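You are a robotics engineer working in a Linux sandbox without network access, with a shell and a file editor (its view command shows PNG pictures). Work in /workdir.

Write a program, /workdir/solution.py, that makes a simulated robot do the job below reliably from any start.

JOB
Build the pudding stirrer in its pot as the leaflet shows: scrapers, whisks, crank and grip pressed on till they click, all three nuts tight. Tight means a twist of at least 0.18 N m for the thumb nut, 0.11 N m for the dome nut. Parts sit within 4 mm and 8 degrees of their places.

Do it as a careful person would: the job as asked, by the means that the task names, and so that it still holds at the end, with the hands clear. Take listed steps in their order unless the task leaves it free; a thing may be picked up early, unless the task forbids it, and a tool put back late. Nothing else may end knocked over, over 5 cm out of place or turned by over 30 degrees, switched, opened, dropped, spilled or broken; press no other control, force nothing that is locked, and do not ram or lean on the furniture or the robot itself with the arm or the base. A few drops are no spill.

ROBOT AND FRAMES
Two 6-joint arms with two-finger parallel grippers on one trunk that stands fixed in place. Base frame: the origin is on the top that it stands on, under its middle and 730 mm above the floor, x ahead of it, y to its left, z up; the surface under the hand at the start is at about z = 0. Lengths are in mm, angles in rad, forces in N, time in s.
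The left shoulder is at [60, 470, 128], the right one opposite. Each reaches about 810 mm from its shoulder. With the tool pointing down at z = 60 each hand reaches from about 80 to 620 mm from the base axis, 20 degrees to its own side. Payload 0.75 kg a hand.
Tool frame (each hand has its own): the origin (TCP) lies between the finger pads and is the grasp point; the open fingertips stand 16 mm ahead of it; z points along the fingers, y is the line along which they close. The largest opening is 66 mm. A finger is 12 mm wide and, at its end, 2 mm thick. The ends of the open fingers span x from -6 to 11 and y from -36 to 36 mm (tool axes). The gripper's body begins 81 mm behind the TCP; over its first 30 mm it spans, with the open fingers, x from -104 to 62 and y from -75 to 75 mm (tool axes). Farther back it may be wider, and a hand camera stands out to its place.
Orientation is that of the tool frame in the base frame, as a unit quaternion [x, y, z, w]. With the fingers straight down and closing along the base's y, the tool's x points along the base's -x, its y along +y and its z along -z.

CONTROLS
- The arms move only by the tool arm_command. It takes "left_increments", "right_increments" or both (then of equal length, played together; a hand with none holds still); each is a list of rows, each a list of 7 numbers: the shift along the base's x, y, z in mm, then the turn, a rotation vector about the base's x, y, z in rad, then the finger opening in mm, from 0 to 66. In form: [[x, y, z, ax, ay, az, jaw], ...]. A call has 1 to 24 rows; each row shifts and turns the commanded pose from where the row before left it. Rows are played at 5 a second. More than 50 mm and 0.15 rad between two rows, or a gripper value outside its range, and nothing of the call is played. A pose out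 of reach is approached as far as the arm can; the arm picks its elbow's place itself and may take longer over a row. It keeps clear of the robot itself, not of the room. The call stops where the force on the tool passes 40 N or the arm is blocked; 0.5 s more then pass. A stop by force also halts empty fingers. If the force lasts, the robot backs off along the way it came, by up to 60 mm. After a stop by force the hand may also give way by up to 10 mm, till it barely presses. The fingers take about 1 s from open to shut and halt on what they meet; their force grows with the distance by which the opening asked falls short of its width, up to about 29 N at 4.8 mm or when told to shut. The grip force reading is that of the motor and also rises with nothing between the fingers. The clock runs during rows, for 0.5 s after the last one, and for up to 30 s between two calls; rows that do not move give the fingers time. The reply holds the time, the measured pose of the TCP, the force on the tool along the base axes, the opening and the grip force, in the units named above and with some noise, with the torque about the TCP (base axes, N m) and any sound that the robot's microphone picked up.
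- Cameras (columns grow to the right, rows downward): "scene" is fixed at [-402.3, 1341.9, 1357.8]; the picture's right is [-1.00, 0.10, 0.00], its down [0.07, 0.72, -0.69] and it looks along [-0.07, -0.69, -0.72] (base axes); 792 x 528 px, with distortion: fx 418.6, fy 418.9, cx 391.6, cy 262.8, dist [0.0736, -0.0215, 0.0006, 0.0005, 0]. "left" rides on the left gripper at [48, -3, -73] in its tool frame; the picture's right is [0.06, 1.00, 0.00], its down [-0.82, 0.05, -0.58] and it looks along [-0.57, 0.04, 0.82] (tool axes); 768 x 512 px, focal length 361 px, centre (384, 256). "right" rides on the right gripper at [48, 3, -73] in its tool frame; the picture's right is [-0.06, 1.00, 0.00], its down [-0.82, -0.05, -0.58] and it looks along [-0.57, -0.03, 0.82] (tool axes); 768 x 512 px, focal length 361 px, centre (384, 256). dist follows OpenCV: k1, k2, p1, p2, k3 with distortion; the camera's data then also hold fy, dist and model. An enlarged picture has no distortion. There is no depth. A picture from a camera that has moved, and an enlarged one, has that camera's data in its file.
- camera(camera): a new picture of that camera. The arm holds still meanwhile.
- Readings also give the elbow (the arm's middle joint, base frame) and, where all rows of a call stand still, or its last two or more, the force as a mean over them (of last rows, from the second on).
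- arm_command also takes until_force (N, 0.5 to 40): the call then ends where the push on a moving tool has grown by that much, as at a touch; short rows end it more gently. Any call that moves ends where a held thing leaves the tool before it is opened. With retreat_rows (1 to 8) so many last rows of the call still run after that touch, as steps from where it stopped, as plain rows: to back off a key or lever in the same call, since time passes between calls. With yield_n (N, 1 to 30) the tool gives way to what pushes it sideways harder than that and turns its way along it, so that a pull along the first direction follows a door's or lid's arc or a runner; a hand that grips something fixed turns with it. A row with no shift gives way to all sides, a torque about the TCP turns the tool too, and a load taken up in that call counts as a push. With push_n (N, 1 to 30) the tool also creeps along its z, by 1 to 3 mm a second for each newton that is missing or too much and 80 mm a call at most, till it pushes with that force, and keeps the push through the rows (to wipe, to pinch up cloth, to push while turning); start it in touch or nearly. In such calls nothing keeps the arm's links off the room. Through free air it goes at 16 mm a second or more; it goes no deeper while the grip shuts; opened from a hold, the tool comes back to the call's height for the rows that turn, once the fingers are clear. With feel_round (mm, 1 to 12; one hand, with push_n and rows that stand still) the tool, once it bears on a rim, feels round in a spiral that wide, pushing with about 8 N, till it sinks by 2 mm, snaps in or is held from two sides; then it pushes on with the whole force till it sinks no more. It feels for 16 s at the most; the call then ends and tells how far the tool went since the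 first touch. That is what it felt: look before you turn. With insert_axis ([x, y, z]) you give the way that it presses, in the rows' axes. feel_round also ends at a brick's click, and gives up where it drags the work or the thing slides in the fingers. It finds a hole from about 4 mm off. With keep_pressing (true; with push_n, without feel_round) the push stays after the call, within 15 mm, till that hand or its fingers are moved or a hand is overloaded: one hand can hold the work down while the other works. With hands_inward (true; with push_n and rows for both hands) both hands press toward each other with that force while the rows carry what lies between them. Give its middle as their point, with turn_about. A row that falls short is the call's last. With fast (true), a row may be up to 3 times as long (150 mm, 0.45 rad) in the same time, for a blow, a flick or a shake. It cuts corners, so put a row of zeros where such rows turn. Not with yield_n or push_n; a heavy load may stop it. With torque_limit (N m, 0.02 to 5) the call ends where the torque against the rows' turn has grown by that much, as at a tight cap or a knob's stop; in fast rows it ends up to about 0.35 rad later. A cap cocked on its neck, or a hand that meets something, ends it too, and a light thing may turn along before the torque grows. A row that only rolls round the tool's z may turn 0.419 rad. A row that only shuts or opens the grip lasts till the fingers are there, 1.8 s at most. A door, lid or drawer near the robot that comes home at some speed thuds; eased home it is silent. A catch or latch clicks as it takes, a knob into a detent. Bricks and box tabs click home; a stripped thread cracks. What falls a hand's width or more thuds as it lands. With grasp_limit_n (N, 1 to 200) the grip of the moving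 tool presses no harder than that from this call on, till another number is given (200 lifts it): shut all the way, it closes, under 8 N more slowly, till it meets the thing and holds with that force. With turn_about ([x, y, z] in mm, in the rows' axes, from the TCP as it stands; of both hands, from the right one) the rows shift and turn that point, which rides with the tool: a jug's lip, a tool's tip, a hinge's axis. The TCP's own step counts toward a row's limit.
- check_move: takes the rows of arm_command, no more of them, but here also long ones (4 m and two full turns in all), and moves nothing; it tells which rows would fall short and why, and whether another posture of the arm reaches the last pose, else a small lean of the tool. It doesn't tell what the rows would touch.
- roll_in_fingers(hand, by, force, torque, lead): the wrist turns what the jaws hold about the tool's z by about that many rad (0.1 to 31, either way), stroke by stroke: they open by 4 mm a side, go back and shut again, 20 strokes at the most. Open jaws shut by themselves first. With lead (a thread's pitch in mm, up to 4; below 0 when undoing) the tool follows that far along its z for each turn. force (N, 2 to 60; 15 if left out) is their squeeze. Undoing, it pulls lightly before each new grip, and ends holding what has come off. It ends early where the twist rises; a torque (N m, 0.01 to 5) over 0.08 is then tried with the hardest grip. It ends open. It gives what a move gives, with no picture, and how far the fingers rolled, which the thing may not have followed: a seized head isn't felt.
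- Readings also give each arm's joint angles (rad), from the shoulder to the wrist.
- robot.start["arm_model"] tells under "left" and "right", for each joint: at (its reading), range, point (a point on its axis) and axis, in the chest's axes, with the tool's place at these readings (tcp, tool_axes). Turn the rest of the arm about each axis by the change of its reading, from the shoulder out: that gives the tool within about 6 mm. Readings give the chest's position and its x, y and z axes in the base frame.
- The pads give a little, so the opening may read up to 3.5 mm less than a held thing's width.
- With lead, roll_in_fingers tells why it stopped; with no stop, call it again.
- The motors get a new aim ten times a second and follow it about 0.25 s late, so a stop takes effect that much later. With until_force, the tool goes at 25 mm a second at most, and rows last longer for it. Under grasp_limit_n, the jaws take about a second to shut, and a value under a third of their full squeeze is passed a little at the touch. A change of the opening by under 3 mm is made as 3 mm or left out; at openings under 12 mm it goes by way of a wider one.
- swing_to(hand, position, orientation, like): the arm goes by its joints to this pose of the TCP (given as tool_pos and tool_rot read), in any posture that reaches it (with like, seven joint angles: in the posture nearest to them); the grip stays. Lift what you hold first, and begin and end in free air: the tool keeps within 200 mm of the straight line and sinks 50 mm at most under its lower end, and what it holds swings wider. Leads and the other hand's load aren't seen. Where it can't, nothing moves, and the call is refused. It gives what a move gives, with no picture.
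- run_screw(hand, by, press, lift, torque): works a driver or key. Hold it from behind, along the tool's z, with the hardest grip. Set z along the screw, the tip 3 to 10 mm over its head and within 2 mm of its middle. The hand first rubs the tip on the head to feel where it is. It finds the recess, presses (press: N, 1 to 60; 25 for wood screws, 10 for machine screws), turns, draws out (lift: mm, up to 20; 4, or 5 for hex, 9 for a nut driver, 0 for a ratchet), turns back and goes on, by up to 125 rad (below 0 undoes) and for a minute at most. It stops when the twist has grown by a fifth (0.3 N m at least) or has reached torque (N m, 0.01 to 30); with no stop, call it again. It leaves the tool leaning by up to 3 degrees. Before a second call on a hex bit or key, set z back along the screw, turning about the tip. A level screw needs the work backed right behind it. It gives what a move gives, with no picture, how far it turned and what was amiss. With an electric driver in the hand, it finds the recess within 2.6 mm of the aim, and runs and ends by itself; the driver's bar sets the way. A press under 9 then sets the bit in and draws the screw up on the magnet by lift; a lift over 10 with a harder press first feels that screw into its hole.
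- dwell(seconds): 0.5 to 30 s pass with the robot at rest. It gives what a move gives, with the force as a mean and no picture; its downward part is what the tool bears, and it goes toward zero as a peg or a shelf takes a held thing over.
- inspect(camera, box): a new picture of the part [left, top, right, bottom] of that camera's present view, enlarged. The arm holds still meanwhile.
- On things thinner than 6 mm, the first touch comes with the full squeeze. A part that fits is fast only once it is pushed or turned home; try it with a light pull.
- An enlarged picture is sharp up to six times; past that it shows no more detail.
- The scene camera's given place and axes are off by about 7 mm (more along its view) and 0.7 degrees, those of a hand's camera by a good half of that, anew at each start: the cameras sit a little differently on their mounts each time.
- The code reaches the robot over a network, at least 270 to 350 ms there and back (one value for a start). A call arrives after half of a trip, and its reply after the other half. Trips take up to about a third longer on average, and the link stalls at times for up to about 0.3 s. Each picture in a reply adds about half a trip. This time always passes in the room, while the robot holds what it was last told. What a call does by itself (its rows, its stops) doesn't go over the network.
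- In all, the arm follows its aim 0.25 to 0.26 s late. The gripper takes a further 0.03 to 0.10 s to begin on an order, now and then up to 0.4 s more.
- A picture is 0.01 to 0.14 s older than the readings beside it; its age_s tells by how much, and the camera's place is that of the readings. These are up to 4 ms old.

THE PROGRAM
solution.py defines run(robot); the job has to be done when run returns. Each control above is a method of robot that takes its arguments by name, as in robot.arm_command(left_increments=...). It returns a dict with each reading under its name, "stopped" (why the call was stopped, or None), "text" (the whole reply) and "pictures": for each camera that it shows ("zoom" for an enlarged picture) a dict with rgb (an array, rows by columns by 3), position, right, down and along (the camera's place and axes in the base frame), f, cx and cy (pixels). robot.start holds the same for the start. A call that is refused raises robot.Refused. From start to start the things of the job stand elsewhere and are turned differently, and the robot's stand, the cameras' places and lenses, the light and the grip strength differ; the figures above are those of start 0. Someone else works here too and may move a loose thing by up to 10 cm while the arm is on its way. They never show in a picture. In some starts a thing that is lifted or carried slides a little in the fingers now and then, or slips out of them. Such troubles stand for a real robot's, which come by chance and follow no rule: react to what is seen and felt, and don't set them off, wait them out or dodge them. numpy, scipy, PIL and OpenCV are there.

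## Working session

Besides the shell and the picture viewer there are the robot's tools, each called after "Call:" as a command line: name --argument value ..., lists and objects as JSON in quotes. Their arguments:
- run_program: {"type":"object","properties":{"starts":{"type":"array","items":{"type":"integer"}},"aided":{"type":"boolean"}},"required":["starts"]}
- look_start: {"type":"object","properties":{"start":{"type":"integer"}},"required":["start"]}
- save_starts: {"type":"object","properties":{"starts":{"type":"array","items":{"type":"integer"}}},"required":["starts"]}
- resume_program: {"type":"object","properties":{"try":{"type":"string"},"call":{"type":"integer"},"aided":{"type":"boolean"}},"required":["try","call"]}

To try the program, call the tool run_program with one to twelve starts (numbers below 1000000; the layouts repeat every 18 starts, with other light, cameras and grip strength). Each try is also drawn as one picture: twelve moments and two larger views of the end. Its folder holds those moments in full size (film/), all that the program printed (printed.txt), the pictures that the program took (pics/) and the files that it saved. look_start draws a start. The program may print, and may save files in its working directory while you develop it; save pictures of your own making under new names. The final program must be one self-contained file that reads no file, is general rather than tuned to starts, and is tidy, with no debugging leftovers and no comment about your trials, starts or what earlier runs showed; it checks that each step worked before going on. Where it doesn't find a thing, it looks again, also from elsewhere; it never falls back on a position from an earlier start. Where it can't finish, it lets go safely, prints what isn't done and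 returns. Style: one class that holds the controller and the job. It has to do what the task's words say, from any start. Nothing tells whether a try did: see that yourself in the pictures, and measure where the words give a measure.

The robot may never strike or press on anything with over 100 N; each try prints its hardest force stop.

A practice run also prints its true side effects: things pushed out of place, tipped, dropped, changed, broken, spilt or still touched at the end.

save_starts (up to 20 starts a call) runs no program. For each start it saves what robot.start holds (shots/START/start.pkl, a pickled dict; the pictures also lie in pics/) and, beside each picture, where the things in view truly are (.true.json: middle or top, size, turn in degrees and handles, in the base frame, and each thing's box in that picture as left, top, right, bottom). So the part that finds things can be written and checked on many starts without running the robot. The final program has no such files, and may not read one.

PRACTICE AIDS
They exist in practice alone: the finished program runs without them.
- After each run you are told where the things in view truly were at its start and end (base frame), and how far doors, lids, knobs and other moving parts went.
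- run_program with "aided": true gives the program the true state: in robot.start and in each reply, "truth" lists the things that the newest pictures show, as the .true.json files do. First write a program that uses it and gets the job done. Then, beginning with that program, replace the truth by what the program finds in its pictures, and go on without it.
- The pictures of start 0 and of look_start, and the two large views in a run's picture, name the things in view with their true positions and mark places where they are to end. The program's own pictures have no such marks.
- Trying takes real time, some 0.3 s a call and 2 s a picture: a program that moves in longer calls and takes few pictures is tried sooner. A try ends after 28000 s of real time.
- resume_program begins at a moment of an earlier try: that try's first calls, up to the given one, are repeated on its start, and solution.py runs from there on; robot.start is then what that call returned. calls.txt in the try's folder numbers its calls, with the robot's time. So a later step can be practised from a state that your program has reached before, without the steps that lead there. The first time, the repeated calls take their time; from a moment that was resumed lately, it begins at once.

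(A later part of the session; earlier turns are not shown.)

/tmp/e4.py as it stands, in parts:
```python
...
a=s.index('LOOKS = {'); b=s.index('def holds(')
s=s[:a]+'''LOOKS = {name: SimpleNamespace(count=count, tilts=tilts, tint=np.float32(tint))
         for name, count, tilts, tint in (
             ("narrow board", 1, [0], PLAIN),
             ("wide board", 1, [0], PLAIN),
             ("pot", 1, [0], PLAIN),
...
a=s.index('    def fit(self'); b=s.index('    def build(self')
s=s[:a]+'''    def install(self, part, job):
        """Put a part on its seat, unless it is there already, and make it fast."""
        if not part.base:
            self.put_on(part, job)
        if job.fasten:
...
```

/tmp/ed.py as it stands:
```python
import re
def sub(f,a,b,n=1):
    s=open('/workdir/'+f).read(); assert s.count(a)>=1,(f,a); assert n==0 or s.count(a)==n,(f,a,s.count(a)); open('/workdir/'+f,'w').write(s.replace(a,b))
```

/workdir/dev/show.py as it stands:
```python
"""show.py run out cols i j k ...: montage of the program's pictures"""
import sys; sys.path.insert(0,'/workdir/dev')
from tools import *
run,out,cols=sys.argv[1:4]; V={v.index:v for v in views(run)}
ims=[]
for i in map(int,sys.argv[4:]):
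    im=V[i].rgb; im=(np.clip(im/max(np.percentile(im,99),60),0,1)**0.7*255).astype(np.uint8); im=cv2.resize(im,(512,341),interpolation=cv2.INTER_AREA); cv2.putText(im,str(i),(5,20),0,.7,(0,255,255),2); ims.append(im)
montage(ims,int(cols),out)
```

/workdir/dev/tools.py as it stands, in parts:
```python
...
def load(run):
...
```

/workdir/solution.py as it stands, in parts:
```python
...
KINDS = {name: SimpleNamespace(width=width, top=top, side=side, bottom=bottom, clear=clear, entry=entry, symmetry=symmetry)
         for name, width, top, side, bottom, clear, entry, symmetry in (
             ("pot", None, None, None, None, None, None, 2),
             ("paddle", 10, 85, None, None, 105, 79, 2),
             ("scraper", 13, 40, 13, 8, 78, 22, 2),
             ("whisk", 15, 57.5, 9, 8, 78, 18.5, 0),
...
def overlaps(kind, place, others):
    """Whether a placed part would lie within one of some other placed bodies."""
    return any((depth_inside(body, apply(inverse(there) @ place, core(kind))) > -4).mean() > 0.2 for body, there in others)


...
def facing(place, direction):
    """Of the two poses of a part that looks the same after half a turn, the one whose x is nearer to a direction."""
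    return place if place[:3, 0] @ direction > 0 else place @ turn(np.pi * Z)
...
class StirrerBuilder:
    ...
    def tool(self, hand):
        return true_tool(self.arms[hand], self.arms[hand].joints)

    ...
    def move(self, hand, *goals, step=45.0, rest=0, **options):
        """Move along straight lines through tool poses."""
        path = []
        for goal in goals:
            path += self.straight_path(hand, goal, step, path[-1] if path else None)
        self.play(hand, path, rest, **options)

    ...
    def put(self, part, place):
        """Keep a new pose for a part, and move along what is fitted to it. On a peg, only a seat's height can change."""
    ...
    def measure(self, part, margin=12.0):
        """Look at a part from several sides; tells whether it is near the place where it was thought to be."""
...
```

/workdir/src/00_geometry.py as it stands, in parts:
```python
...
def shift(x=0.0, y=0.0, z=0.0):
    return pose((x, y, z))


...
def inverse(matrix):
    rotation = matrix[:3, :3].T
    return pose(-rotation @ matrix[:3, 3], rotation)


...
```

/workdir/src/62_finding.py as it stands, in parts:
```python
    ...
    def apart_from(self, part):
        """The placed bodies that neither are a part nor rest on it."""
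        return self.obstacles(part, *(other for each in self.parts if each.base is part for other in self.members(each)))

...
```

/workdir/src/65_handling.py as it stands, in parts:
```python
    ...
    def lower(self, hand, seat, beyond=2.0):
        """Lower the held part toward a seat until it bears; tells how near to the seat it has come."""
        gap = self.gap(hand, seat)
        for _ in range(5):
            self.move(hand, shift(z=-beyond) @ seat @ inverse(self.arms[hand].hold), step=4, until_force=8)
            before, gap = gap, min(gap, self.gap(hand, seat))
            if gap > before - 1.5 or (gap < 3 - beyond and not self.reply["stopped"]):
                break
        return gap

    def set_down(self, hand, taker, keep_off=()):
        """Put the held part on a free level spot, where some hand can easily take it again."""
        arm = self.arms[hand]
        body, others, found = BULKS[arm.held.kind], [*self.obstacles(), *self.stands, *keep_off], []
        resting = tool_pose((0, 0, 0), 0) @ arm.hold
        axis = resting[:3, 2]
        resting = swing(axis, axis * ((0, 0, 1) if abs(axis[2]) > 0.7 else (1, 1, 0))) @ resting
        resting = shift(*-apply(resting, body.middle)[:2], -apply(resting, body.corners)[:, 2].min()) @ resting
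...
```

```bash
cd /workdir && sed -n 500,512p runs/050_start1009/out.txt | cut -c1-200; python3 - <<'E'
import pickle
f=open('/workdir/runs/050_start1009/log.pkl','rb'); i=0
while True:
    try: n,kw,r,t=pickle.load(f)
    except EOFError: break
    h=[l for l in r.get('text','').splitlines() if l.startswith('heard')]
    if h and i>1100: print(i,n,r.get('clock'),h)
    if 1236<i<1275 and r.get('truth'): print(i,[(t['name'],t['centre']) for t in r['truth'] if 'dome' in t['name']])
    i+=1
E
python3 dev/show.py runs/050_start1009 pics/m1.png 3 349 350 351 352 353 354
```

```text
[1236 2904s]     fit dome nut [349, 350, 351] 0.50 at [172.5  -88.88  82.81] d [ 0.05 -1.    0.17] r [ 4.5 -0.9  4. ] tilt 93.1 yaw 176.7
[1236 2904s]     fit dome nut [349, 350, 351] 0.51 at [172.59 -88.65  82.61] d [-0.11 -0.75  0.28] r [  8.4 -16.3  -3.7] tilt 91.3 yaw 176.5
[1236 2904s]     fit dome nut [349, 350, 351] 0.52 at [172.51 -88.63  82.52] d [-0.05 -2.74  0.1 ] r [-12.2  19.    1.6] tilt 91.8 yaw 4.1
[1237 2904s]   permits right T[172.4 -76.7 93.3] -> True  
[1238 2904s]   permits right T[175.2 -76.9 93.1] -> True  
[1239 2904s]   permits right T[180.3 -77.2 90.6] -> True  
[1240 2904s]   permits right T[177.9 -77.  92.2] -> True  
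[1240 2904s]   choose_grasp dome nut . -> (right,T[177.9 -77.  92.2],45.59) lean 26 
[1242 2912s]     fit dome nut [352] 0.36 at [173.08 -89.29  82.44] d [ 0.46 -0.47 -0.19] r [ 1.7 -0.1  0.3] tilt 91.3 yaw 175.7
[1249 2929s]     fit dome nut [353, 354, 355] 0.32 at [171.51 -89.67  79.81] d [-1.88 -0.89 -1.64] r [8.5 8.  4.8] tilt 84.6 yaw -166.9
[1249 2929s]     fit dome nut [353, 354, 355] 0.64 at [167.   -74.39  75.62] d [2.12 0.07 1.87] r [ 7.8 -3.6  0.5] tilt 74.6 yaw -168.2
[1249 2929s]     fit dome nut [353, 354, 355] 0.65 at [166.88 -75.64  75.27] d [ 2.36 -0.97  0.6 ] r [3.7 3.8 0.6] tilt 80.1 yaw -153.5
[1249 2929s]     fit dome nut [353, 354, 355] 0.67 at [166.73 -75.49  75.53] d [ 2.16 -0.84  0.94] r [6.9 7.4 0.5] tilt 79.6 yaw -179.8
1122 arm_command 2595.7 ['heard: thud, thud']
1237 [('dome nut', [-379.0, -202.0, -717.0])]
1238 [('dome nut', [-379.0, -202.0, -717.0])]
1239 [('dome nut', [-379.0, -202.0, -717.0])]
1240 [('dome nut', [-379.0, -202.0, -717.0])]
1241 [('dome nut', [-379.0, -202.0, -717.0])]
1242 [('dome nut', [-379.0, -202.0, -717.0])]
1243 [('dome nut', [-379.0, -202.0, -717.0])]
1244 [('dome nut', [-379.0, -202.0, -717.0])]
1245 [('dome nut', [-379.0, -202.0, -717.0])]
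1246 [('dome nut', [-379.0, -202.0, -717.0])]
1247 [('dome nut', [-379.0, -202.0, -717.0])]
1248 [('dome nut', [-379.0, -202.0, -717.0])]
1249 [('dome nut', [-379.0, -202.0, -717.0])]
1250 [('dome nut', [-379.0, -202.0, -717.0])]
1251 [('dome nut', [-379.0, -202.0, -717.0])]
1252 [('dome nut', [-379.0, -202.0, -717.0])]
1253 [('dome nut', [-379.0, -202.0, -717.0])]
1254 [('dome nut', [-379.0, -202.0, -717.0])]
1255 [('dome nut', [-379.0, -202.0, -717.0])]
1256 [('dome nut', [-379.0, -202.0, -717.0])]
1257 [('dome nut', [-379.0, -202.0, -717.0])]
1258 [('dome nut', [-379.0, -202.0, -717.0])]
1259 [('dome nut', [-379.0, -202.0, -717.0])]
1260 [('dome nut', [-379.0, -202.0, -717.0])]
1261 [('dome nut', [-379.0, -202.0, -717.0])]
1262 [('dome nut', [-379.0, -202.0, -717.0])]
1263 [('dome nut', [-379.0, -202.0, -717.0])]
1264 [('dome nut', [-379.0, -202.0, -717.0])]
1265 [('dome nut', [-379.0, -202.0, -717.0])]
1266 [('dome nut', [-379.0, -202.0, -717.0])]
1267 [('dome nut', [-379.0, -202.0, -717.0])]
1268 [('dome nut', [-379.0, -202.0, -717.0])]
1269 [('dome nut', [-379.0, -202.0, -717.0])]
1270 [('dome nut', [-379.0, -202.0, -717.0])]
1271 [('dome nut', [-379.0, -202.0, -717.0])]
1272 [('dome nut', [-379.0, -202.0, -717.0])]
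1273 [('dome nut', [-379.0, -202.0, -717.0])]
1274 [('dome nut', [-379.0, -202.0, -717.0])]
```

View /workdir/pics/m1.png

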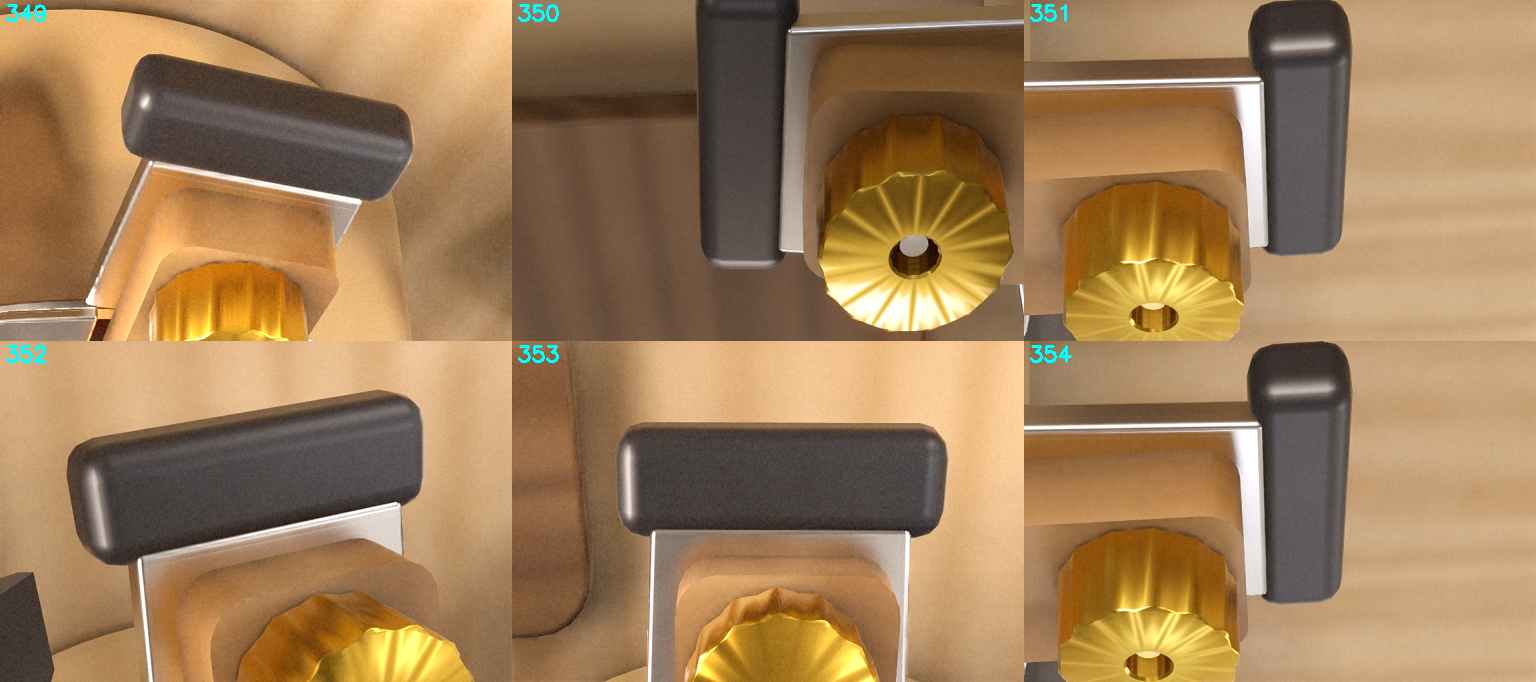

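```bash
cd /workdir && cat src/62_finding.py src/60_measuring.py
```

```text
    # ------------------------------------------------------------ finding parts

    def spots(self):
        """Points spread over all of the table that the hands reach."""
        points = np.array(list(product(range(-60, 661, 20), range(-640, 641, 20), [12.0])))
        reach = np.min([norm((points - arm.base[:3, 3])[:, :2]) for arm in self.arms.values()], axis=0)
        return points[(reach > 110) & (reach < 680)]

    def screens(self):
        """The large things that hide parts of the table."""
        return self.fixtures + [(BODIES[part.kind], part.place) for part in self.parts if part.kind == "pot"]

    def overviews(self, spots):
        """Pictures from high up, enough of them to show each of some spots three times."""
        random, options, chosen, views = self.random, [], [], []
        screens = self.screens()
        while len(options) < 500:
            hand, target, yaw = random.choice(HANDS), random.choice(spots), random.uniform(-np.pi, np.pi)
            eye = target + random.uniform(300, 430) * unit(Z - random.uniform(0.05, 0.6) * level(yaw))
            tool = self.looking_at(hand, target, eye, row=115)
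            joints = joints_for(self.arms[hand], tool)
            if easy(joints) and tool[0, 3] > 110 and tool[2, 3] > 215 and abs(joints[5]) < 1.8:
                view = SimpleNamespace(pose=tool @ self.arms[hand].mount, f=FOCAL, centre=PICTURE / 2,
                                       fingers=[(fingers(OPEN), tool)])
                options.append(SimpleNamespace(hand=str(hand), tool=tool, joints=joints, seen=shown(view, spots, screens)))
        wanted = np.ones(len(spots))
        while options and len(chosen) < 26:
            best = max(options, key=lambda each: each.seen @ wanted)
            if best.seen @ wanted < 0.012 * len(spots):
                break
            options = [each for each in options if each is not best]
            if self.is_free(best.hand, best.joints, self.obstacles(), 40.0):
                chosen.append(best)
                options = [each for each in options if norm((each.tool - best.tool)[:3, 3]) > 45]
                wanted[best.seen] *= 0.4 * (wanted[best.seen] > 0.2)
        for hand, arm in self.arms.items():
            stops = [each for each in chosen if each.hand == hand]
            while stops:
                best = min(stops, key=lambda each: np.abs((each.joints - arm.joints) / JOINT_STEP).max())
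                stops = [each for each in stops if each is not best]
                self.park(OTHER[hand])
                arm.jaw = arm.jaw if arm.held else OPEN
                self.travel(hand, best.tool, rest=2)
                views.append(self.photograph(hand))
        return views

    def survey(self, leaflet):
        """Find the boards and all parts, and level the calibrated frame on the table."""
        self.grounds = [(TABLE, pose())]
        self.fixtures = [(LEAFLET, leaflet), (WALL_BEHIND_LEAFLET, shift(leaflet[0, 3])), (TRUNK, pose())]
        self.fixtures += [(ARM_FOOT, shift(*arm.shoulder[:2, 3])) for arm in self.arms.values()]
        spots, views = np.array([spot for spot in self.spots() if spot[0] > 50]), []
        for _ in range(3):
            views += self.overviews(spots)
            field = evidence(views, spots, self.fixtures)
            finds = candidates(field, ["pot"], self.supports)[:1] + candidates(field, BOARDS, self.supports)[:2]
            if len(finds) == 3 and min(find.score for find in finds) > LIKELY:
                break
        else:
            raise Trouble("the pot and the two boards are not to be seen")
        motion = levelling(np.vstack([apply(find.place, oblong(200, 200, 0)) for find in finds]))
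        for arm in self.arms.values():
            arm.base = motion @ arm.base
        for view in views:
            view.pose, view.fingers = motion @ view.pose, [(body, motion @ place) for body, place in view.fingers]
        pot, *boards = [shift(*(motion @ find.place)[:2, 3]) @ turn(heading(find.place[:3, 0]) * Z) for find in finds]
        self.grounds += [(BODIES[find.kind], board) for find, board in zip(finds[1:], boards)]
        self.parts = [Part("pot", facing(pot, -Y))]
        self.find_parts(evidence(views, spots, self.screens()))

    def find_parts(self, field):
        """Take each loose part to be where it shows best; those in doubt are then looked at closely."""
        doubtful = []
        for kind in [kind for kind in LOOKS if kind in KINDS and kind != "pot"]:
            finds = candidates(field, [kind], self.supports, self.obstacles())
            rivals = finds[LOOKS[kind].count:][:2]
            for k in range(LOOKS[kind].count):
                self.parts.append(Part(kind, finds[k].place if k < len(finds) else shift(z=-300)))
                if k >= len(finds) or finds[k].score < max([0.45] + [find.score for find in rivals]) + 0.15:
                    doubtful.append((self.parts[-1], rivals))
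        for part, rivals in doubtful:
            self.insist(lambda: self.measure(part) or self.found_among(part, rivals) or self.search(part))
        self.stands = [(BULKS["bridge"], self.the("bridge").place)]

    def apart_from(self, part):
        """The placed bodies that neither are a part nor rest on it."""
        return self.obstacles(part, *(other for each in self.parts if each.base is part for other in self.members(each)))

    def found_among(self, part, finds):
        """Look closely at some candidates for a part; tells whether one of them has turned out to be it."""
        last = part.place
        for find in finds:
            if not overlaps(part.kind, find.place, self.apart_from(part)):
                self.put(part, facing(find.place, last[:3, 0]) if KINDS[part.kind].symmetry == 2 else find.place)
                if self.measure(part):
                    return True
                self.put(part, last)
        return False

    def search(self, part):
        """Look for a part round the spot where it was, then all over the table; beside the pot, and on it."""
        spots = self.spots()
        spots[:, 2] += floor(self.supports, spots)
        for radius, beside in ((130, True), (130, False), (260, True), (np.inf, True), (np.inf, False)):
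            screens = self.screens() if beside and part.kind != "pot" else self.fixtures
            near = spots[norm((spots - part.place[:3, 3])[:, :2]) < radius]
            views = self.overviews(near) if len(near) else []
            if views and self.found_among(part, candidates(evidence(views, near, screens), [part.kind], self.supports,
                                                           self.apart_from(part))[:3]):
                return
        raise Trouble(f"the {part.kind} is nowhere to be seen")

    # ------------------------------------------------------------ measuring parts

    def members(self, part):
        """A part and all that rides on it; the paddle turns freely, so it is no member of the pot."""
        return [part] + [member for other in self.parts if other.base is part and other.kind != "paddle"
                         for member in self.members(other)]

    def outline(self, part):
        """The shape of a part with its members."""
        members = self.members(part)
        return BODIES[part.kind] if len(members) == 1 else shape(
            *[moved(BODIES[member.kind], inverse(part.place) @ member.place) for member in members], spacing=2)

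    def neighbours(self, part):
        """The other parts that may hide some of a part."""
        body, members = BODIES[part.kind], self.members(part)
        return [(BODIES[other.kind], other.place) for other in self.parts if other not in members and
                norm((other.place - part.place)[:2, 3]) < 40 + 1.3 * (BODIES[other.kind].radius + body.radius)]

    def put(self, part, place):
        """Keep a new pose for a part, and move along what is fitted to it. On a peg, only a seat's height can change."""
        part.place = place
        if part.base:
            seat = inverse(part.base.place) @ place
            part.seat = shift(z=(seat - part.seat)[2, 3]) @ part.seat if part.kind in PEGGED else seat
        for other in self.parts:
            if other.base is part:
                self.put(other, place @ other.seat)

    def measure(self, part, margin=12.0):
        """Look at a part from several sides; tells whether it is near the place where it was thought to be."""
        self.put(part, part.place)
        body, others, place, pot = self.outline(part), self.neighbours(part), part.place, self.the("pot")
        in_pot = norm((place - pot.place)[:2, 3]) < 70 and place[2, 3] < 60
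        loose = not part.base and part is not pot
        for _ in range(3):
            slopes, screens = ((55, 68, 80), ()) if in_pot else ((42, 58, 78), others)
            aim, views = place, self.look_at(body, place, margin, slopes, screens)
            if not loose:
                place, score = fit_standing(part.kind, body, aim, views, others)
            elif views and (apply(aim, body.corners)[:, 2].min() < 25 or abs(afloat(part.kind, aim, self.supports)) < 3):
                place, score = fit_shape(body, aim, views, others, 5.0)
                place, score = fit_closely(part.kind, place if score > LIKELY else aim, views, self.supports, others)
            else:
                place, score = fit_aloft(part.kind, aim, views, others)
            if score < LIKELY:
                return False
            if norm(apply(place, body.middle) - apply(aim, body.middle)) < 9:
                break
        self.put(part, facing(place, pot.place[:3, 0]) if loose and part.kind == "paddle" else place)
        return True

    def locate(self, part):
        """Measure where a part is, after a search if need be; tells how far off it was thought to be."""
        middle, before = BODIES[part.kind].middle, part.place
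        found = self.measure(part)
        if part.base and not found:
            self.locate(self.the("pot"))
            if not self.measure(part, 60.0):
                part.base = part.base if part.done else None
                raise Trouble(f"the {part.kind} is not to be seen on its seat")
        elif not found:
            self.search(part)
        return norm((apply(part.place, middle) - apply(before, middle))[:2])

    def arrive(self, hand, part, tool):
        """Travel to a pose near a part, and make sure that the part has not been moved meanwhile."""
        arm, body = self.arms[hand], self.outline(part)
        self.travel(hand, tool, rest=2)
        if arm.held:
            arm.held.place = self.tool(hand) @ arm.hold
        view = self.close_up(hand, body, part.place)
        if not view or fit_shape(body, part.place, [view], self.neighbours(part), 1.5, UNMOVED)[1] < LIKELY:
            if self.locate(part) > 1.5:
                raise Trouble(f"the {part.kind} has been moved")
            self.travel(hand, tool, rest=2)

    def measure_held(self, hand, *helpers, known=False):
        """Measure how a part sits in the fingers; tells how far off that was thought to be.

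        A hold that is known from a better view is only given up for one that fits clearly better.
        """
        arm, tool = self.arms[hand], self.tool(hand)
        part, body = arm.held, BODIES[arm.held.kind]
        part.place = tool @ arm.hold
        views = [view for view in (self.close_up(each, body, part.place, 14.0) for each in (hand, *helpers)) if view]
        tool, others = views[0].tool, self.neighbours(part)
        fits = [fit_shape(body, tool @ arm.hold, views, others, 2.5, HELD, tool)]
        for slide, pitch in product((0, 5, 10), (0, 0.2, -0.2)) if fits[0][1] < 0.48 else ():
            guess = shift(z=slide) @ about(PAD, turn(pitch * Y)) @ arm.hold
            for play, doubt in ((HELD, 0.05), (SLIPPED, 0.12)):
                place, score = fit_shape(body, tool @ guess, views, others, 4.0, play, tool)
                fits.append((place, score - doubt))
        if known:
            fits.append((tool @ arm.hold, fit_shape(body, tool @ arm.hold, views, others, 0.6, STILL, tool)[1] + 0.07))
        part.place, score = max(fits, key=lambda fit: fit[1])
        if score < 0.3:
            raise Trouble(f"the {part.kind} does not sit in the fingers as it should")
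        before, arm.hold = arm.hold, inverse(tool) @ part.place
        return norm((arm.hold - before)[:3, 3])
```

```bash
cd /workdir && cat src/55_travel.py; grep -n "def \|^[A-Z_, ]* = " src/35_finding.py src/20_shapes.py src/30_fitting.py
```

```text
    # ------------------------------------------------------------ keeping clear

    @property
    def supports(self):
        """What loose parts can lie on: the table, the boards and, once both lids are on, the pot."""
        covered = sum(part.kind == "lid" and part.done for part in self.parts) == 2
        return self.grounds + [(top, self.the("pot").place) for top in POT_TOPS if covered]

    def obstacles(self, *but):
        """All that stands on the table and the boards, apart from some parts and from what the hands hold."""
        left_out = [*but, *(arm.held for arm in self.arms.values())]
        return self.fixtures + [(BULKS[part.kind], part.place) for part in self.parts if part not in left_out]

    def arm_bulk(self, hand, joints=None, opening=None):
        """A hand's fingers, housing, forearm and load as placed bodies."""
        arm = self.arms[hand]
        tool, lines = chain(arm.side, (arm.joints if joints is None else joints) + arm.offset)
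        elbow, along = lines[2, 0], unit(lines[4, 0] - lines[2, 0])
        forearm = pose(elbow, np.c_[np.cross(lines[2, 1], along), lines[2, 1], along])
        bulk = [(fingers(round(opening or arm.width)), tool), (HOUSING, tool), (ARM_LINK, forearm)]
        bulk += [(BULKS[arm.held.kind], tool @ arm.hold)] if arm.held else []
        return [(body, arm.base @ place) for body, place in bulk]

    def room(self, hand, tool, others, opening=None, enough=30.0):
        """How far a gripper at this pose keeps from other bodies."""
        opening = self.arms[hand].width if opening is None else opening
        return clearance(fingers(round(opening)), tool, others, clearance(HOUSING, tool, others, enough + 5) - 5)

    def arm_room(self, hand, joints, others, enough, opening=None):
        """How far an arm and its load keep from other bodies."""
        for body, place in self.arm_bulk(hand, joints, opening):
            enough = clearance(body, place, others, enough)
        return enough

    def is_free(self, hand, joints, others, margin):
        return self.arm_room(hand, joints, others, margin) >= margin

    def way_out(self, hand, joints, others, opening=None):
        """A short straight way from a cramped posture into free air: its joint angles, the room at its end,
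        and whether it is safe."""
        arm = self.arms[hand]
        tool, room = true_tool(arm, joints), self.arm_room(hand, joints, others, FREE_AIR, opening)
        slanted = [unit(level(yaw) + rise * Z) for rise in (1.5, 0.3) for yaw in YAWS[::3]]
        best = (-np.inf, [joints], room)
        for direction in (Z, -tool[:3, 2], None, *slanted):
            path, rooms = [joints], [room]
            while rooms[-1] < FREE_AIR and len(path) < 20:
                step = (joints - 0.018 * len(path) * SHOULDER if direction is None
                        else joints_for(arm, pose(8 * len(path) * direction) @ tool))
                if step is None or np.abs(step - path[-1]).max() > 0.15:
                    break
                path.append(step)
                rooms.append(self.arm_room(hand, step, others, FREE_AIR, opening))
            merit = min(min(rooms) - min(room, 12) + 1.5, 0) - 0.5 * (FREE_AIR - rooms[-1])
            best = max(best, (merit, path, rooms), key=lambda way: way[0])
            if merit == 0:
                break
        _, path, rooms = best
        return SimpleNamespace(path=path, room=rooms[-1], safe=min(rooms) > np.clip(room - 1.5, 0, 5.5) and rooms[-1] > 8)

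    def travel(self, hand, goal, rest=0, alone=True):
        """Swing to a pose, by straight ways where it is cramped, with the shoulder lifted as far as obstacles ask."""
        arm = self.arms[hand]
        others = self.supports + self.obstacles() + self.arm_bulk(OTHER[hand])
        opening, last_resort = max(arm.width, arm.jaw), not alone or self.arms[OTHER[hand]].parked
        leaving = self.way_out(hand, arm.joints, others, opening)
        coming = self.way_out(hand, self.posture(hand, goal), others, None if arm.held else arm.jaw)
        start, end = leaving.path[-1], coming.path[-1]
        for margin, lift in product((20.0, 13.0, 7.0) if last_resort else (20.0,), (0.0, 0.12, 0.25, 0.4, 0.6)):
            stops = [start, start - lift * SHOULDER, end - lift * SHOULDER, end] if lift else [start, end]
            path = np.vstack([np.linspace(a, b, int(np.abs((b - a) / JOINT_STEP).max() * 20 / margin) + 2)[1:]
                              for a, b in zip(stops, stops[1:])])
            needs = np.min([way.room - 2 + 5 * np.abs((path - way.path[-1]) / JOINT_STEP).max(1)
                            for way in (leaving, coming)], axis=0).clip(max=margin)
            if coming.safe and all(self.arm_room(hand, joints, others, need, None if arm.held else arm.jaw) >= need
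                                   for joints, need in zip(path, needs)):
                return self.play(hand, [*leaving.path[:0:-2][::-1], *path, *coming.path[:-1:2][::-1]], rest)
        if last_resort:
            raise Trouble(f"the {hand} hand finds no free way to {np.round(goal[:3, 3])}")
        self.park(OTHER[hand])
        return self.travel(hand, goal, rest)

    def park(self, hand):
        arm = self.arms[hand]
        if not arm.parked:
            self.travel(hand, tool_pose((270, 400 * arm.side, 270), -0.3 * arm.side), alone=False)
            arm.parked = True

    # ------------------------------------------------------------ looking

    def close_up(self, hand, body, place, margin=8.0):
        """An enlarged picture of a placed body from where the hand is; None if it is out of view."""
        camera = SimpleNamespace(pose=self.tool(hand) @ self.arms[hand].mount, f=FOCAL, centre=PICTURE / 2)
        corners = apply(place, body.corners)
        pixels = project(camera, corners)
        margin *= FOCAL / norm(corners - camera.pose[:3, 3]).min()
        low, high = np.maximum(pixels.min(0) - margin, 0), np.minimum(pixels.max(0) + margin, PICTURE)
        if (high - low).min() < 10:
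            return None
        size = PICTURE * np.clip(np.ceil(((high - low) / PICTURE).max() * 128), 22, 128) / 128
        corner = np.clip(np.round((low + high - size) / 2), 0, PICTURE - size)
        return self.photograph(hand, None if size[0] > 700 else (*corner, *(corner + size)))

    def viewpoints(self, hand, target, distance, slopes, screens):
        """Three free poses that see a point past some screening bodies, from well spread directions."""
        arm, found, chosen = self.arms[hand], [], []
        for yaw, slope in product(np.arange(20) * np.pi / 10, np.radians(slopes)):
            sight = np.cos(slope) * level(yaw) - np.sin(slope) * Z
            for eye in (target - distance * sight, target - 1.3 * distance * sight):
                tool = self.looking_at(hand, target, eye, row=115)
                joints = joints_for(arm, tool)
                if easy(joints) and tool[0, 3] > 90 and tool[2, 3] > 95:
                    found.append(SimpleNamespace(tool=tool, joints=joints, sight=sight, eye=eye))
                    break
        others = self.obstacles() + self.arm_bulk(OTHER[hand])
        screens = [(body, place) for body, place in screens if depth_inside(body, apply(inverse(place), [target])) < -12]
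        while found and len(chosen) < 3:
            last = chosen[-1].joints if chosen else arm.joints
            best = max(found, key=lambda each: min([norm(each.sight - other.sight) for other in chosen] + [0.95])
                       - 0.004 * np.abs((each.joints - last) / JOINT_STEP).max())
            found = [each for each in found if each is not best]
            if self.is_free(hand, best.joints, others, 28.0) and not any(
                    hidden_by(body, apply(inverse(place), [target]), apply(inverse(place), best.eye))[0]
                    for body, place in screens):
                chosen.append(best)
        return [each.tool for each in chosen]

    def look_at(self, body, place, margin, slopes, screens):
        """Enlarged pictures of a placed body from several sides, by the nearest free hand."""
        target, views = apply(place, body.middle), []
        hand = min(HANDS, key=lambda each: norm(target - self.arms[each].base[:3, 3]) + 1000 * bool(self.arms[each].held))
        self.park(OTHER[hand])
        for tool in self.viewpoints(hand, target, max(215.0, 2.3 * body.radius), slopes, screens):
            self.travel(hand, tool, rest=2)
            views.append(self.close_up(hand, body, place, margin))
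        return [view for view in views if view]
src/35_finding.py:3:CELL, LAYER, LAYERS = 2.5, 5.0, 28
src/35_finding.py:4:BRIDGE_STAND = 18
src/35_finding.py:7:def shown(view, points, screens, margin=25):
src/35_finding.py:17:def crests(tones, grain, spread):
src/35_finding.py:26:def tints(view, pixels):
src/35_finding.py:36:def laid_flat(view, screens):
src/35_finding.py:49:def evidence(views, spots, screens):
src/35_finding.py:64:def stencil(body, rest):
src/35_finding.py:76:def core(kind):
src/35_finding.py:83:def rests(kind, supports):
src/35_finding.py:95:def matches(field, kind, supports):
src/35_finding.py:101:    def votes(layer, sector):
src/35_finding.py:106:    def mean_vote(points, sectors):
src/35_finding.py:126:def sweep(body, guesses, views, others=()):
src/35_finding.py:154:def fit_standing(kind, body, place, views, others):
src/35_finding.py:164:def in_sight(body, place, views, others):
src/35_finding.py:170:def askew(kind, place, views, others, rises, most):
src/35_finding.py:179:def fit_aloft(kind, place, views, others):
src/35_finding.py:189:def colour_score(kind, place, views):
src/35_finding.py:195:def overlaps(kind, place, others):
src/35_finding.py:200:def floor(supports, points):
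src/35_finding.py:207:def afloat(kind, place, supports):
src/35_finding.py:213:def fit_resting(kind, guess, views, supports, others):
src/35_finding.py:223:def fit_loose(kind, place, views, supports, others=()):
src/35_finding.py:225:    def best(guesses):
src/35_finding.py:240:def slot_score(place, views):
src/35_finding.py:248:def fit_closely(kind, place, views, supports, others):
src/35_finding.py:264:def candidates(field, kinds, supports, others=()):
src/35_finding.py:280:def levelling(feet):
src/35_finding.py:286:def facing(place, direction):
src/20_shapes.py:3:def circle(radius, height, at=(0, 0), count=None):
src/20_shapes.py:8:def oblong(length, width, height, corner=0.0, at=(0, 0)):
src/20_shapes.py:16:def solid(*rings, drawn=True):
src/20_shapes.py:29:def lathe(*profile, at=(0, 0), drawn=True):
src/20_shapes.py:35:def block(length, width, low, high, corner=0.0, at=(0, 0), bevel=0.0, drawn=True):
src/20_shapes.py:44:def mark(outline, normal):
src/20_shapes.py:52:def shape(*pieces, spacing=1.5):
src/20_shapes.py:73:def moved(body, place):
src/20_shapes.py:82:def depth_inside(body, points):
src/20_shapes.py:88:def hidden_by(body, points, eye):
src/20_shapes.py:99:def clearance(body, place, others, enough=30.0):
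src/30_fitting.py:4:LOOSE, STANDING = (20, 20, 20, 0.5, 0.5, 0.5), (10, 10, 1.5, 0.015, 0.015, 0.2)
src/30_fitting.py:5:UNMOVED, THREADED = (1, 1, 1, 0.02, 0.02, 0.02), (2, 2, 1, 0.005, 0.005, 0.001)
src/30_fitting.py:6:HELD, STILL = (2.5, 1.2, 1.5, 0.02, 0.12, 0.06), (0.1, 0.1, 0.1, 0.002, 0.002, 0.002)
src/30_fitting.py:7:RESTING, SLIPPED = (10, 10, 4, 0.2, 0.2, 0.2), (3, 2, 3, 0.15, 0.25, 0.1)
src/30_fitting.py:8:LIKELY, SURE = 0.38, 0.55
src/30_fitting.py:11:def prepared(view):
src/30_fitting.py:19:def sample(image, pixels):
src/30_fitting.py:24:def seen_edges(body, place, view, others=(), most=350):
src/30_fitting.py:44:def edge_candidates(view, edges, span):
src/30_fitting.py:57:def fit_shape(body, place, views, others=(), reach=3.0, play=LOOSE, axes=None):
```

```bash
cd /workdir && sed -n 164,288p src/35_finding.py; sed -n 99,112p src/20_shapes.py
```

```text
def in_sight(body, place, views, others):
    """What a match counts for: less than 1 where other bodies would hide over half of a body's edges."""
    left, whole = (sum(seen_edges(body, place, view, each).weights.sum() for view in views) for each in (others, ()))
    return min(2 * left / max(whole, 1), 1)


def askew(kind, place, views, others, rises, most):
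    """The likeliest poses of a part that has come to rest tilted, higher or lower than it is placed."""
    body, twists = BODIES[kind], (0, 0.17, -0.17) if KINDS[kind].symmetry else (0,)
    tips = [angle * level(yaw) for angle in np.arange(0, most, 0.28)
            for yaw in np.linspace(0, 2 * np.pi, int(22 * np.sin(angle)) + 1, endpoint=False)]
    return sweep(body, [shift(z=rise) @ about(apply(place, body.middle), turn(tip) @ turn(twist * Z)) @ place
                        for tip, twist, rise in product(tips, twists, rises)], views, others)


def fit_aloft(kind, place, views, others):
    """Fit a part that has been let go of on other parts."""
    body = BODIES[kind]
    fits = [fit_shape(body, place, views, others, 5.0)]
    if views and fits[0][1] < SURE:
        fits += [fit_shape(body, guess, views, others, 2.5)
                 for guess in askew(kind, place, views, others, (0, 6, -6), 0.9)]
    return max(((place, match * in_sight(body, place, views, others)) for place, match in fits), key=lambda fit: fit[1])


def colour_score(kind, place, views):
    """How well the pictures show a part's colour where it is placed, up to 1."""
    inside = apply(place, core(kind))
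    return np.mean([np.clip(tints(view, project(view, inside)[None]) @ LOOKS[kind].tint, -0.5, 1) for view in views])


def overlaps(kind, place, others):
    """Whether a placed part would lie within one of some other placed bodies."""
    return any((depth_inside(body, apply(inverse(there) @ place, core(kind))) > -4).mean() > 0.2 for body, there in others)


def floor(supports, points):
    """The height of the support under each of some points."""
    points = points * (1, 1, 0) + 2 * Z
    return np.max([np.where(depth_inside(body, apply(inverse(place), points)) > 0, body.high[2], 0.0)
                   for body, place in supports], axis=0)


def afloat(kind, place, supports):
    """How far a placed part is over its supports."""
    points = apply(place, BULKS[kind].corners)
    return (points[:, 2] - floor(supports, points)).min()


def fit_resting(kind, guess, views, supports, others):
    """Fit a loose part. Its match is that of its edges, as far as others leave them in sight; its score also
    counts its colour and how it is borne."""
    place, match = fit_shape(BODIES[kind], guess, views, others, 3.5, RESTING)
    match *= in_sight(BODIES[kind], place, views, others) if others else 1
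    unborne = abs(afloat(kind, place, supports)) - (12 if kind == "bridge" else 4)
    score = match + 0.4 * colour_score(kind, place, views) - np.clip(0.04 * unborne, 0, 0.2)
    return SimpleNamespace(kind=kind, place=place, match=match, score=score)


def fit_loose(kind, place, views, supports, others=()):
    """Fit a part that may lie otherwise than guessed; of a whisk, just one of the dark ends may have been matched."""
    def best(guesses):
        return max((fit_resting(kind, guess, views, supports, others) for guess in guesses), key=lambda find: find.score)

    spot = apply(place, BODIES[kind].middle)
    if len(LOOKS[kind].tilts) == 1:
        return best([place] + [place @ turn(np.pi / 2 * Z)] * (kind == "paddle"))
    lying = [shift(*spot[:2]) @ turn(yaw * Z) @ rest for rest, yaws in rests(kind, supports) for yaw in yaws
             if abs(apply(rest, BODIES[kind].middle)[2] - spot[2]) < 45]
    find = best([place, about(spot, turn(np.pi * Z)) @ place, *sweep(BODIES[kind], lying, views)])
    if kind == "whisk" and find.match < SURE and abs(find.place[2, 2]) < 0.5:
        return best([find.place, find.place @ shift(z=45), find.place @ shift(z=-45),
                     *(about(apply(find.place, end * Z), turn(np.pi * Z)) @ find.place for end in (10, 55))])
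    return find


def slot_score(place, views):
    """A scraper's ends look alike but for the slot: whether the pictures show that where it is placed."""
    points = apply(place, np.outer((-11, -10, 10, 11, -4, -2, 2, 4), X))
    reds = [sample(prepared(view), project(view, points)[None])[0, :, 0] for view in views
            if unit(place[:3, 3] - view.pose[:3, 3]) @ place[:3, 2] > 0.25]
    return np.clip(np.mean([red[:4] - red[4:] for red in reds]) - 0.09, -0.08, 0.1) if reds else 0.0


def fit_closely(kind, place, views, supports, others):
    """Fit a loose part to enlarged pictures; it may also lie end for end, or askew on something."""
    finds, tilts = [fit_loose(kind, place, views, supports, others)], LOOKS[kind].tilts
    flips = [np.radians(tilt) for tilt in tilts if tilt % 180 == 0 and len(tilts) > 1]
    for flip, tip in product(flips, (0 * Z, 0.4 * Z, -0.4 * Z, 0.25 * X, -0.25 * X)):
        guess = finds[0].place @ about(BODIES[kind].middle, turn(flip * Y) @ turn(tip))
        finds.append(fit_resting(kind, guess, views, supports, others))
    find = max(finds, key=lambda find: find.score)
    if flips and find.match < SURE and colour_score(kind, find.place, views) > 0.15:
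        finds += [fit_resting(kind, guess, views, supports, others)
                  for guess in askew(kind, find.place, views, others, (0, 4), np.pi)]
    find = max(finds, key=lambda find: find.score + 0.01 * find.place[:3, 2] @ place[:3, 2]
               + (slot_score(find.place, views) if kind == "scraper" else 0))
    return find.place, min(find.match, 0.3 + 2 * colour_score(kind, find.place, views)) if flips else find.match


def candidates(field, kinds, supports, others=()):
    """Where parts of some kinds may lie, apart from each other and from some placed bodies; best first."""
    finds, kept = [], []
    for kind in kinds:
        places = [place for place in matches(field, kind, supports) if not overlaps(kind, place, others)]
        for place in places[:9 if len(LOOKS[kind].tilts) > 1 else 4]:
            middle = apply(place, BODIES[kind].middle)
            views = sorted((view for view in field.views if shown(view, middle[None], field.screens)[0]),
                           key=lambda view: norm(view.pose[:3, 3] - middle))[:8 if kind in BOARDS else 4]
            finds += [fit_loose(kind, place, views, supports)] if views else []
    for find in sorted(finds, key=lambda find: -find.score):
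        if not overlaps(find.kind, find.place, [*others, *((BULKS[each.kind], each.place) for each in kept)]):
            kept.append(find)
    return kept


def levelling(feet):
    """The motion that brings some points of a nearly level plane to z = 0."""
    slope_x, slope_y, height = np.linalg.lstsq(np.c_[feet[:, :2], np.ones(len(feet))], feet[:, 2], rcond=None)[0]
    return swing((-slope_x, -slope_y, 1), Z) @ shift(z=-height)


def facing(place, direction):
    """Of the two poses of a part that looks the same after half a turn, the one whose x is nearer to a direction."""
    return place if place[:3, 0] @ direction > 0 else place @ turn(np.pi * Z)
def clearance(body, place, others, enough=30.0):
    """About how far a placed body keeps from other placed bodies; below 0 they overlap."""
    least = enough
    for other, there in others:
        for first, second, into in ((body, other, inverse(there) @ place), (other, body, inverse(place) @ there)):
            points = apply(into, first.hull)
            points = points[((points > second.low - least - 1) & (points < second.high + least + 1)).all(1)]
            if len(points):
                least = min(least, -depth_inside(second, points).max())
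    return least
```

```bash
cd /workdir && cat > /tmp/e1.py <<'E'
import sys; sys.path.insert(0,'/tmp')
from ed import sub
sub('src/65_handling.py','''        """Lower the held part toward a seat until it bears; tells how near to the seat it has come."""
        gap = self.gap(hand, seat)
        for _ in range(5):
            self.move(hand, shift(z=-beyond) @ seat @ inverse(self.arms[hand].hold), step=4, until_force=8)
            before, gap = gap, min(gap, self.gap(hand, seat))
            if gap > before - 1.5 or (gap < 3 - beyond and not self.reply["stopped"]):
                break
        return gap
''','''        """Lower the held part toward a seat until it bears; tells how near to the seat it has come.

        A stop by force may back the hand off, so in the end it returns to the lowest pose that it has reached.
        """
        gap, lowest = self.gap(hand, seat), self.tool(hand)
        for _ in range(5):
            self.move(hand, shift(z=-beyond) @ seat @ inverse(self.arms[hand].hold), step=4, until_force=8)
            sunk = gap - self.gap(hand, seat)
            if sunk > 0:
                gap, lowest = gap - sunk, self.tool(hand)
            if sunk < 1.5 or (gap < 3 - beyond and not self.reply["stopped"]):
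                break
        if sunk < -0.7:
            self.move(hand, shift(z=-0.5) @ lowest, step=2, rest=1)
        return gap
''')
sub('src/62_finding.py','''        last = part.place
        for find in finds:
            if not overlaps(part.kind, find.place, self.apart_from(part)):
                self.put(part, facing(find.place, last[:3, 0]) if KINDS[part.kind].symmetry == 2 else find.place)
                if self.measure(part):
''','''        last, others = part.place, self.apart_from(part)
        for find in finds:
            if not overlaps(part.kind, find.place, others):
                self.put(part, facing(find.place, last[:3, 0]) if KINDS[part.kind].symmetry == 2 else find.place)
                if self.measure(part) and not overlaps(part.kind, part.place, others):
''')
E
python3 /tmp/e1.py; python3 build.py; awk 'length>120{print FILENAME":"FNR": "length}' src/*.py; python3 -m pyflakes solution.py 2>&1 | head; python3 -m pycodestyle --version 2>&1 | head -1; cat src/00_geometry.py | head -60
```

```text
src/25_parts.py:76: 123
src/25_parts.py:166: 126
src/25_parts.py:168: 121
src/35_finding.py:18: 121
src/35_finding.py:197: 123
src/35_finding.py:226: 121
src/55_travel.py:59: 122
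src/55_travel.py:116: 121
src/55_travel.py:131: 122
src/60_measuring.py:22: 121
src/60_measuring.py:42: 121
src/62_finding.py:26: 123
src/62_finding.py:88: 121
src/65_handling.py:151: 125
src/70_assembly.py:275: 128
src/90_job.py:7: 121
src/90_job.py:61: 123
src/90_job.py:109: 123
src/90_job.py:130: 124
python3.13: No module named pyflakes
python3.13: No module named pycodestyle
"""Builds the pudding stirrer in its pot with two soft arms and their hand cameras.

The arms are first calibrated against the printed leaflet. Parts are then found and
measured by fitting their outlines to pictures, stood upright where they lie otherwise,
and fitted in the leaflet's order. Every step is checked before the next one begins.
Lengths are in mm, angles in rad; a pose is a 4 x 4 matrix in the base frame.
"""
import re
from dataclasses import dataclass
from functools import lru_cache
from itertools import combinations, product
from types import SimpleNamespace

import cv2
import numpy as np
from scipy import ndimage
from scipy.optimize import least_squares
from scipy.spatial.transform import Rotation

# ---------------------------------------------------------------- poses

X, Y, Z = np.eye(3)


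def pose(position=(0, 0, 0), rotation=None):
    matrix = np.eye(4)
    matrix[:3, 3] = position
    if rotation is not None:
        matrix[:3, :3] = rotation
    return matrix


def shift(x=0.0, y=0.0, z=0.0):
    return pose((x, y, z))


def turn(vector):
    """The pose that turns about the origin by a rotation vector."""
    return pose(rotation=cv2.Rodrigues(np.asarray(vector, float))[0])


def nudge(step):
    """The pose for three shifts followed by three turns."""
    return pose(step[:3], cv2.Rodrigues(np.asarray(step[3:], float))[0])


def inverse(matrix):
    rotation = matrix[:3, :3].T
    return pose(-rotation @ matrix[:3, 3], rotation)


def apply(matrix, points):
    return np.asarray(points, float) @ matrix[:3, :3].T + matrix[:3, 3]


def rotation_between(first, second):
    """The rotation vector, in base axes, that leads from one pose to the other."""
    return Rotation.from_matrix(second[:3, :3] @ first[:3, :3].T).as_rotvec()
```

```bash
cd /workdir && cat > dev/lint.py <<'E'
import ast,re,collections
s=open('/workdir/solution.py').read(); t=ast.parse(s)
loads=collections.Counter()
for n in ast.walk(t):
    if isinstance(n,ast.Name) and isinstance(n.ctx,ast.Load): loads[n.id]+=1
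    if isinstance(n,ast.Attribute) and isinstance(n.ctx,ast.Load): loads['.'+n.attr]+=1
for n in t.body:
    names=[]
    if isinstance(n,(ast.FunctionDef,ast.ClassDef)): names=[n.name]
    if isinstance(n,ast.Assign): names=[x.id for x in ast.walk(n) if isinstance(x,ast.Name) and isinstance(x.ctx,ast.Store)]
    if isinstance(n,(ast.Import,ast.ImportFrom)): names=[a.asname or a.name for a in n.names]
    for x in names:
        if not loads[x]: print('unused global',x)
    if isinstance(n,ast.ClassDef):
        for f in n.body:
            if isinstance(f,ast.FunctionDef) and not loads['.'+f.name] and f.name!='__init__': print('unused method',f.name)
for f in ast.walk(t):
    if isinstance(f,ast.FunctionDef):
        st={x.id for x in ast.walk(f) if isinstance(x,ast.Name) and isinstance(x.ctx,ast.Store)}|{a.arg for a in f.args.args}
        ld={x.id for x in ast.walk(f) if isinstance(x,ast.Name) and isinstance(x.ctx,ast.Load)}
        for x in st-ld-{'_','self'}: print('unused local',f.name,x)
attrs={n.attr for n in ast.walk(t) if isinstance(n,ast.Attribute) and isinstance(n.ctx,ast.Store)}|{k.arg for n in ast.walk(t) if isinstance(n,ast.Call) and getattr(n.func,'id','')=='SimpleNamespace' for k in n.keywords}
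print('attrs never read',[a for a in attrs if a and not loads['.'+a]])
import builtins
defined={x.id for x in ast.walk(t) if isinstance(x,ast.Name) and isinstance(x.ctx,ast.Store)}|{a.arg for n in ast.walk(t) if isinstance(n,ast.arguments) for a in n.args+([n.vararg] if n.vararg else [])+([n.kwarg] if n.kwarg else [])+n.kwonlyargs}|{n.name for n in ast.walk(t) if isinstance(n,(ast.FunctionDef,ast.ClassDef,ast.ExceptHandler))}|{a.asname or a.name for n in ast.walk(t) if isinstance(n,(ast.Import,ast.ImportFrom)) for a in n.names}|set(dir(builtins))
print('undefined',[x for x in loads if x[0]!='.' and x not in defined])
print('long',[(i+1,len(l)) for i,l in enumerate(s.splitlines()) if len(l)>120], len(s.splitlines()),'lines')
E
python3 dev/lint.py; awk 'length>120{print FILENAME":"FNR":"$0}' src/*.py
```

```text
unused global onto_level
attrs never read ['share', 'owner', 'scale', 'bottom', 'chosen']
undefined []
long [(528, 123), (618, 126), (620, 121), (741, 121), (920, 123), (949, 121), (1337, 122), (1394, 121), (1409, 122), (1436, 121), (1456, 121), (1541, 123), (1603, 121), (1778, 125), (2165, 128), (2187, 121), (2241, 123), (2289, 123), (2310, 124)] 2338 lines
src/25_parts.py:76:KINDS = {name: SimpleNamespace(width=width, top=top, side=side, bottom=bottom, clear=clear, entry=entry, symmetry=symmetry)
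src/25_parts.py:166:                solid(oblong(76, 56, -137, at=(-75, 0)), oblong(76, 56, -112, at=(-75, 0)), oblong(14, 56, -92, at=(-99, 0))),
src/25_parts.py:168:ROLLING_HAND = shape(lathe((56, -72), (56, -50), (22, 16)), lathe((84, -103), (84, -71)), lathe((118, -137), (118, -92)),
src/35_finding.py:18:    """A picture's edges, blurred a little. Each is a complex number: its strength, and twice the angle of its normal."""
src/35_finding.py:197:    return any((depth_inside(body, apply(inverse(there) @ place, core(kind))) > -4).mean() > 0.2 for body, there in others)
src/35_finding.py:226:        return max((fit_resting(kind, guess, views, supports, others) for guess in guesses), key=lambda find: find.score)
src/55_travel.py:59:        return SimpleNamespace(path=path, room=rooms[-1], safe=min(rooms) > np.clip(room - 1.5, 0, 5.5) and rooms[-1] > 8)
src/55_travel.py:116:        screens = [(body, place) for body, place in screens if depth_inside(body, apply(inverse(place), [target])) < -12]
src/55_travel.py:131:        hand = min(HANDS, key=lambda each: norm(target - self.arms[each].base[:3, 3]) + 1000 * bool(self.arms[each].held))
src/60_measuring.py:22:        """Keep a new pose for a part, and move along what is fitted to it. On a peg, only a seat's height can change."""
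src/60_measuring.py:42:            elif views and (apply(aim, body.corners)[:, 2].min() < 25 or abs(afloat(part.kind, aim, self.supports)) < 3):
src/62_finding.py:26:                options.append(SimpleNamespace(hand=str(hand), tool=tool, joints=joints, seen=shown(view, spots, screens)))
src/62_finding.py:88:        return self.obstacles(part, *(other for each in self.parts if each.base is part for other in self.members(each)))
src/65_handling.py:151:            rooms = [min(self.room(taker, grasp, giving, opening - less, enough=9) for less in (0, 18)) for grasp in options]
src/70_assembly.py:275:            hand, tool = self.easiest_of([grip.place @ grasp for pitch in PITCHES[:3] for grasp in holds("grip", "top", pitch)],
src/90_job.py:7:        return [(POT_ROOM if share < 1 else POT_SHADOW, pose(share * way) @ pot.place) for share in np.linspace(0, 1, 6)]
src/90_job.py:61:                tool = tool_pose(pot.place[:3, 3] + 83 * level(along) + 67 * Z, along + end * np.pi / 2, lean) @ pose(-PAD)
src/90_job.py:109:        part = max((part for part in self.parts if part.kind == kind and not part.done), key=lambda each: each.place[2, 3])
src/90_job.py:130:            yield "thumb nut", lambda: self.fit("thumb nut", pot, studs, self.thread_on, self.tighten_thumb_nut, loose=10.0)
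```

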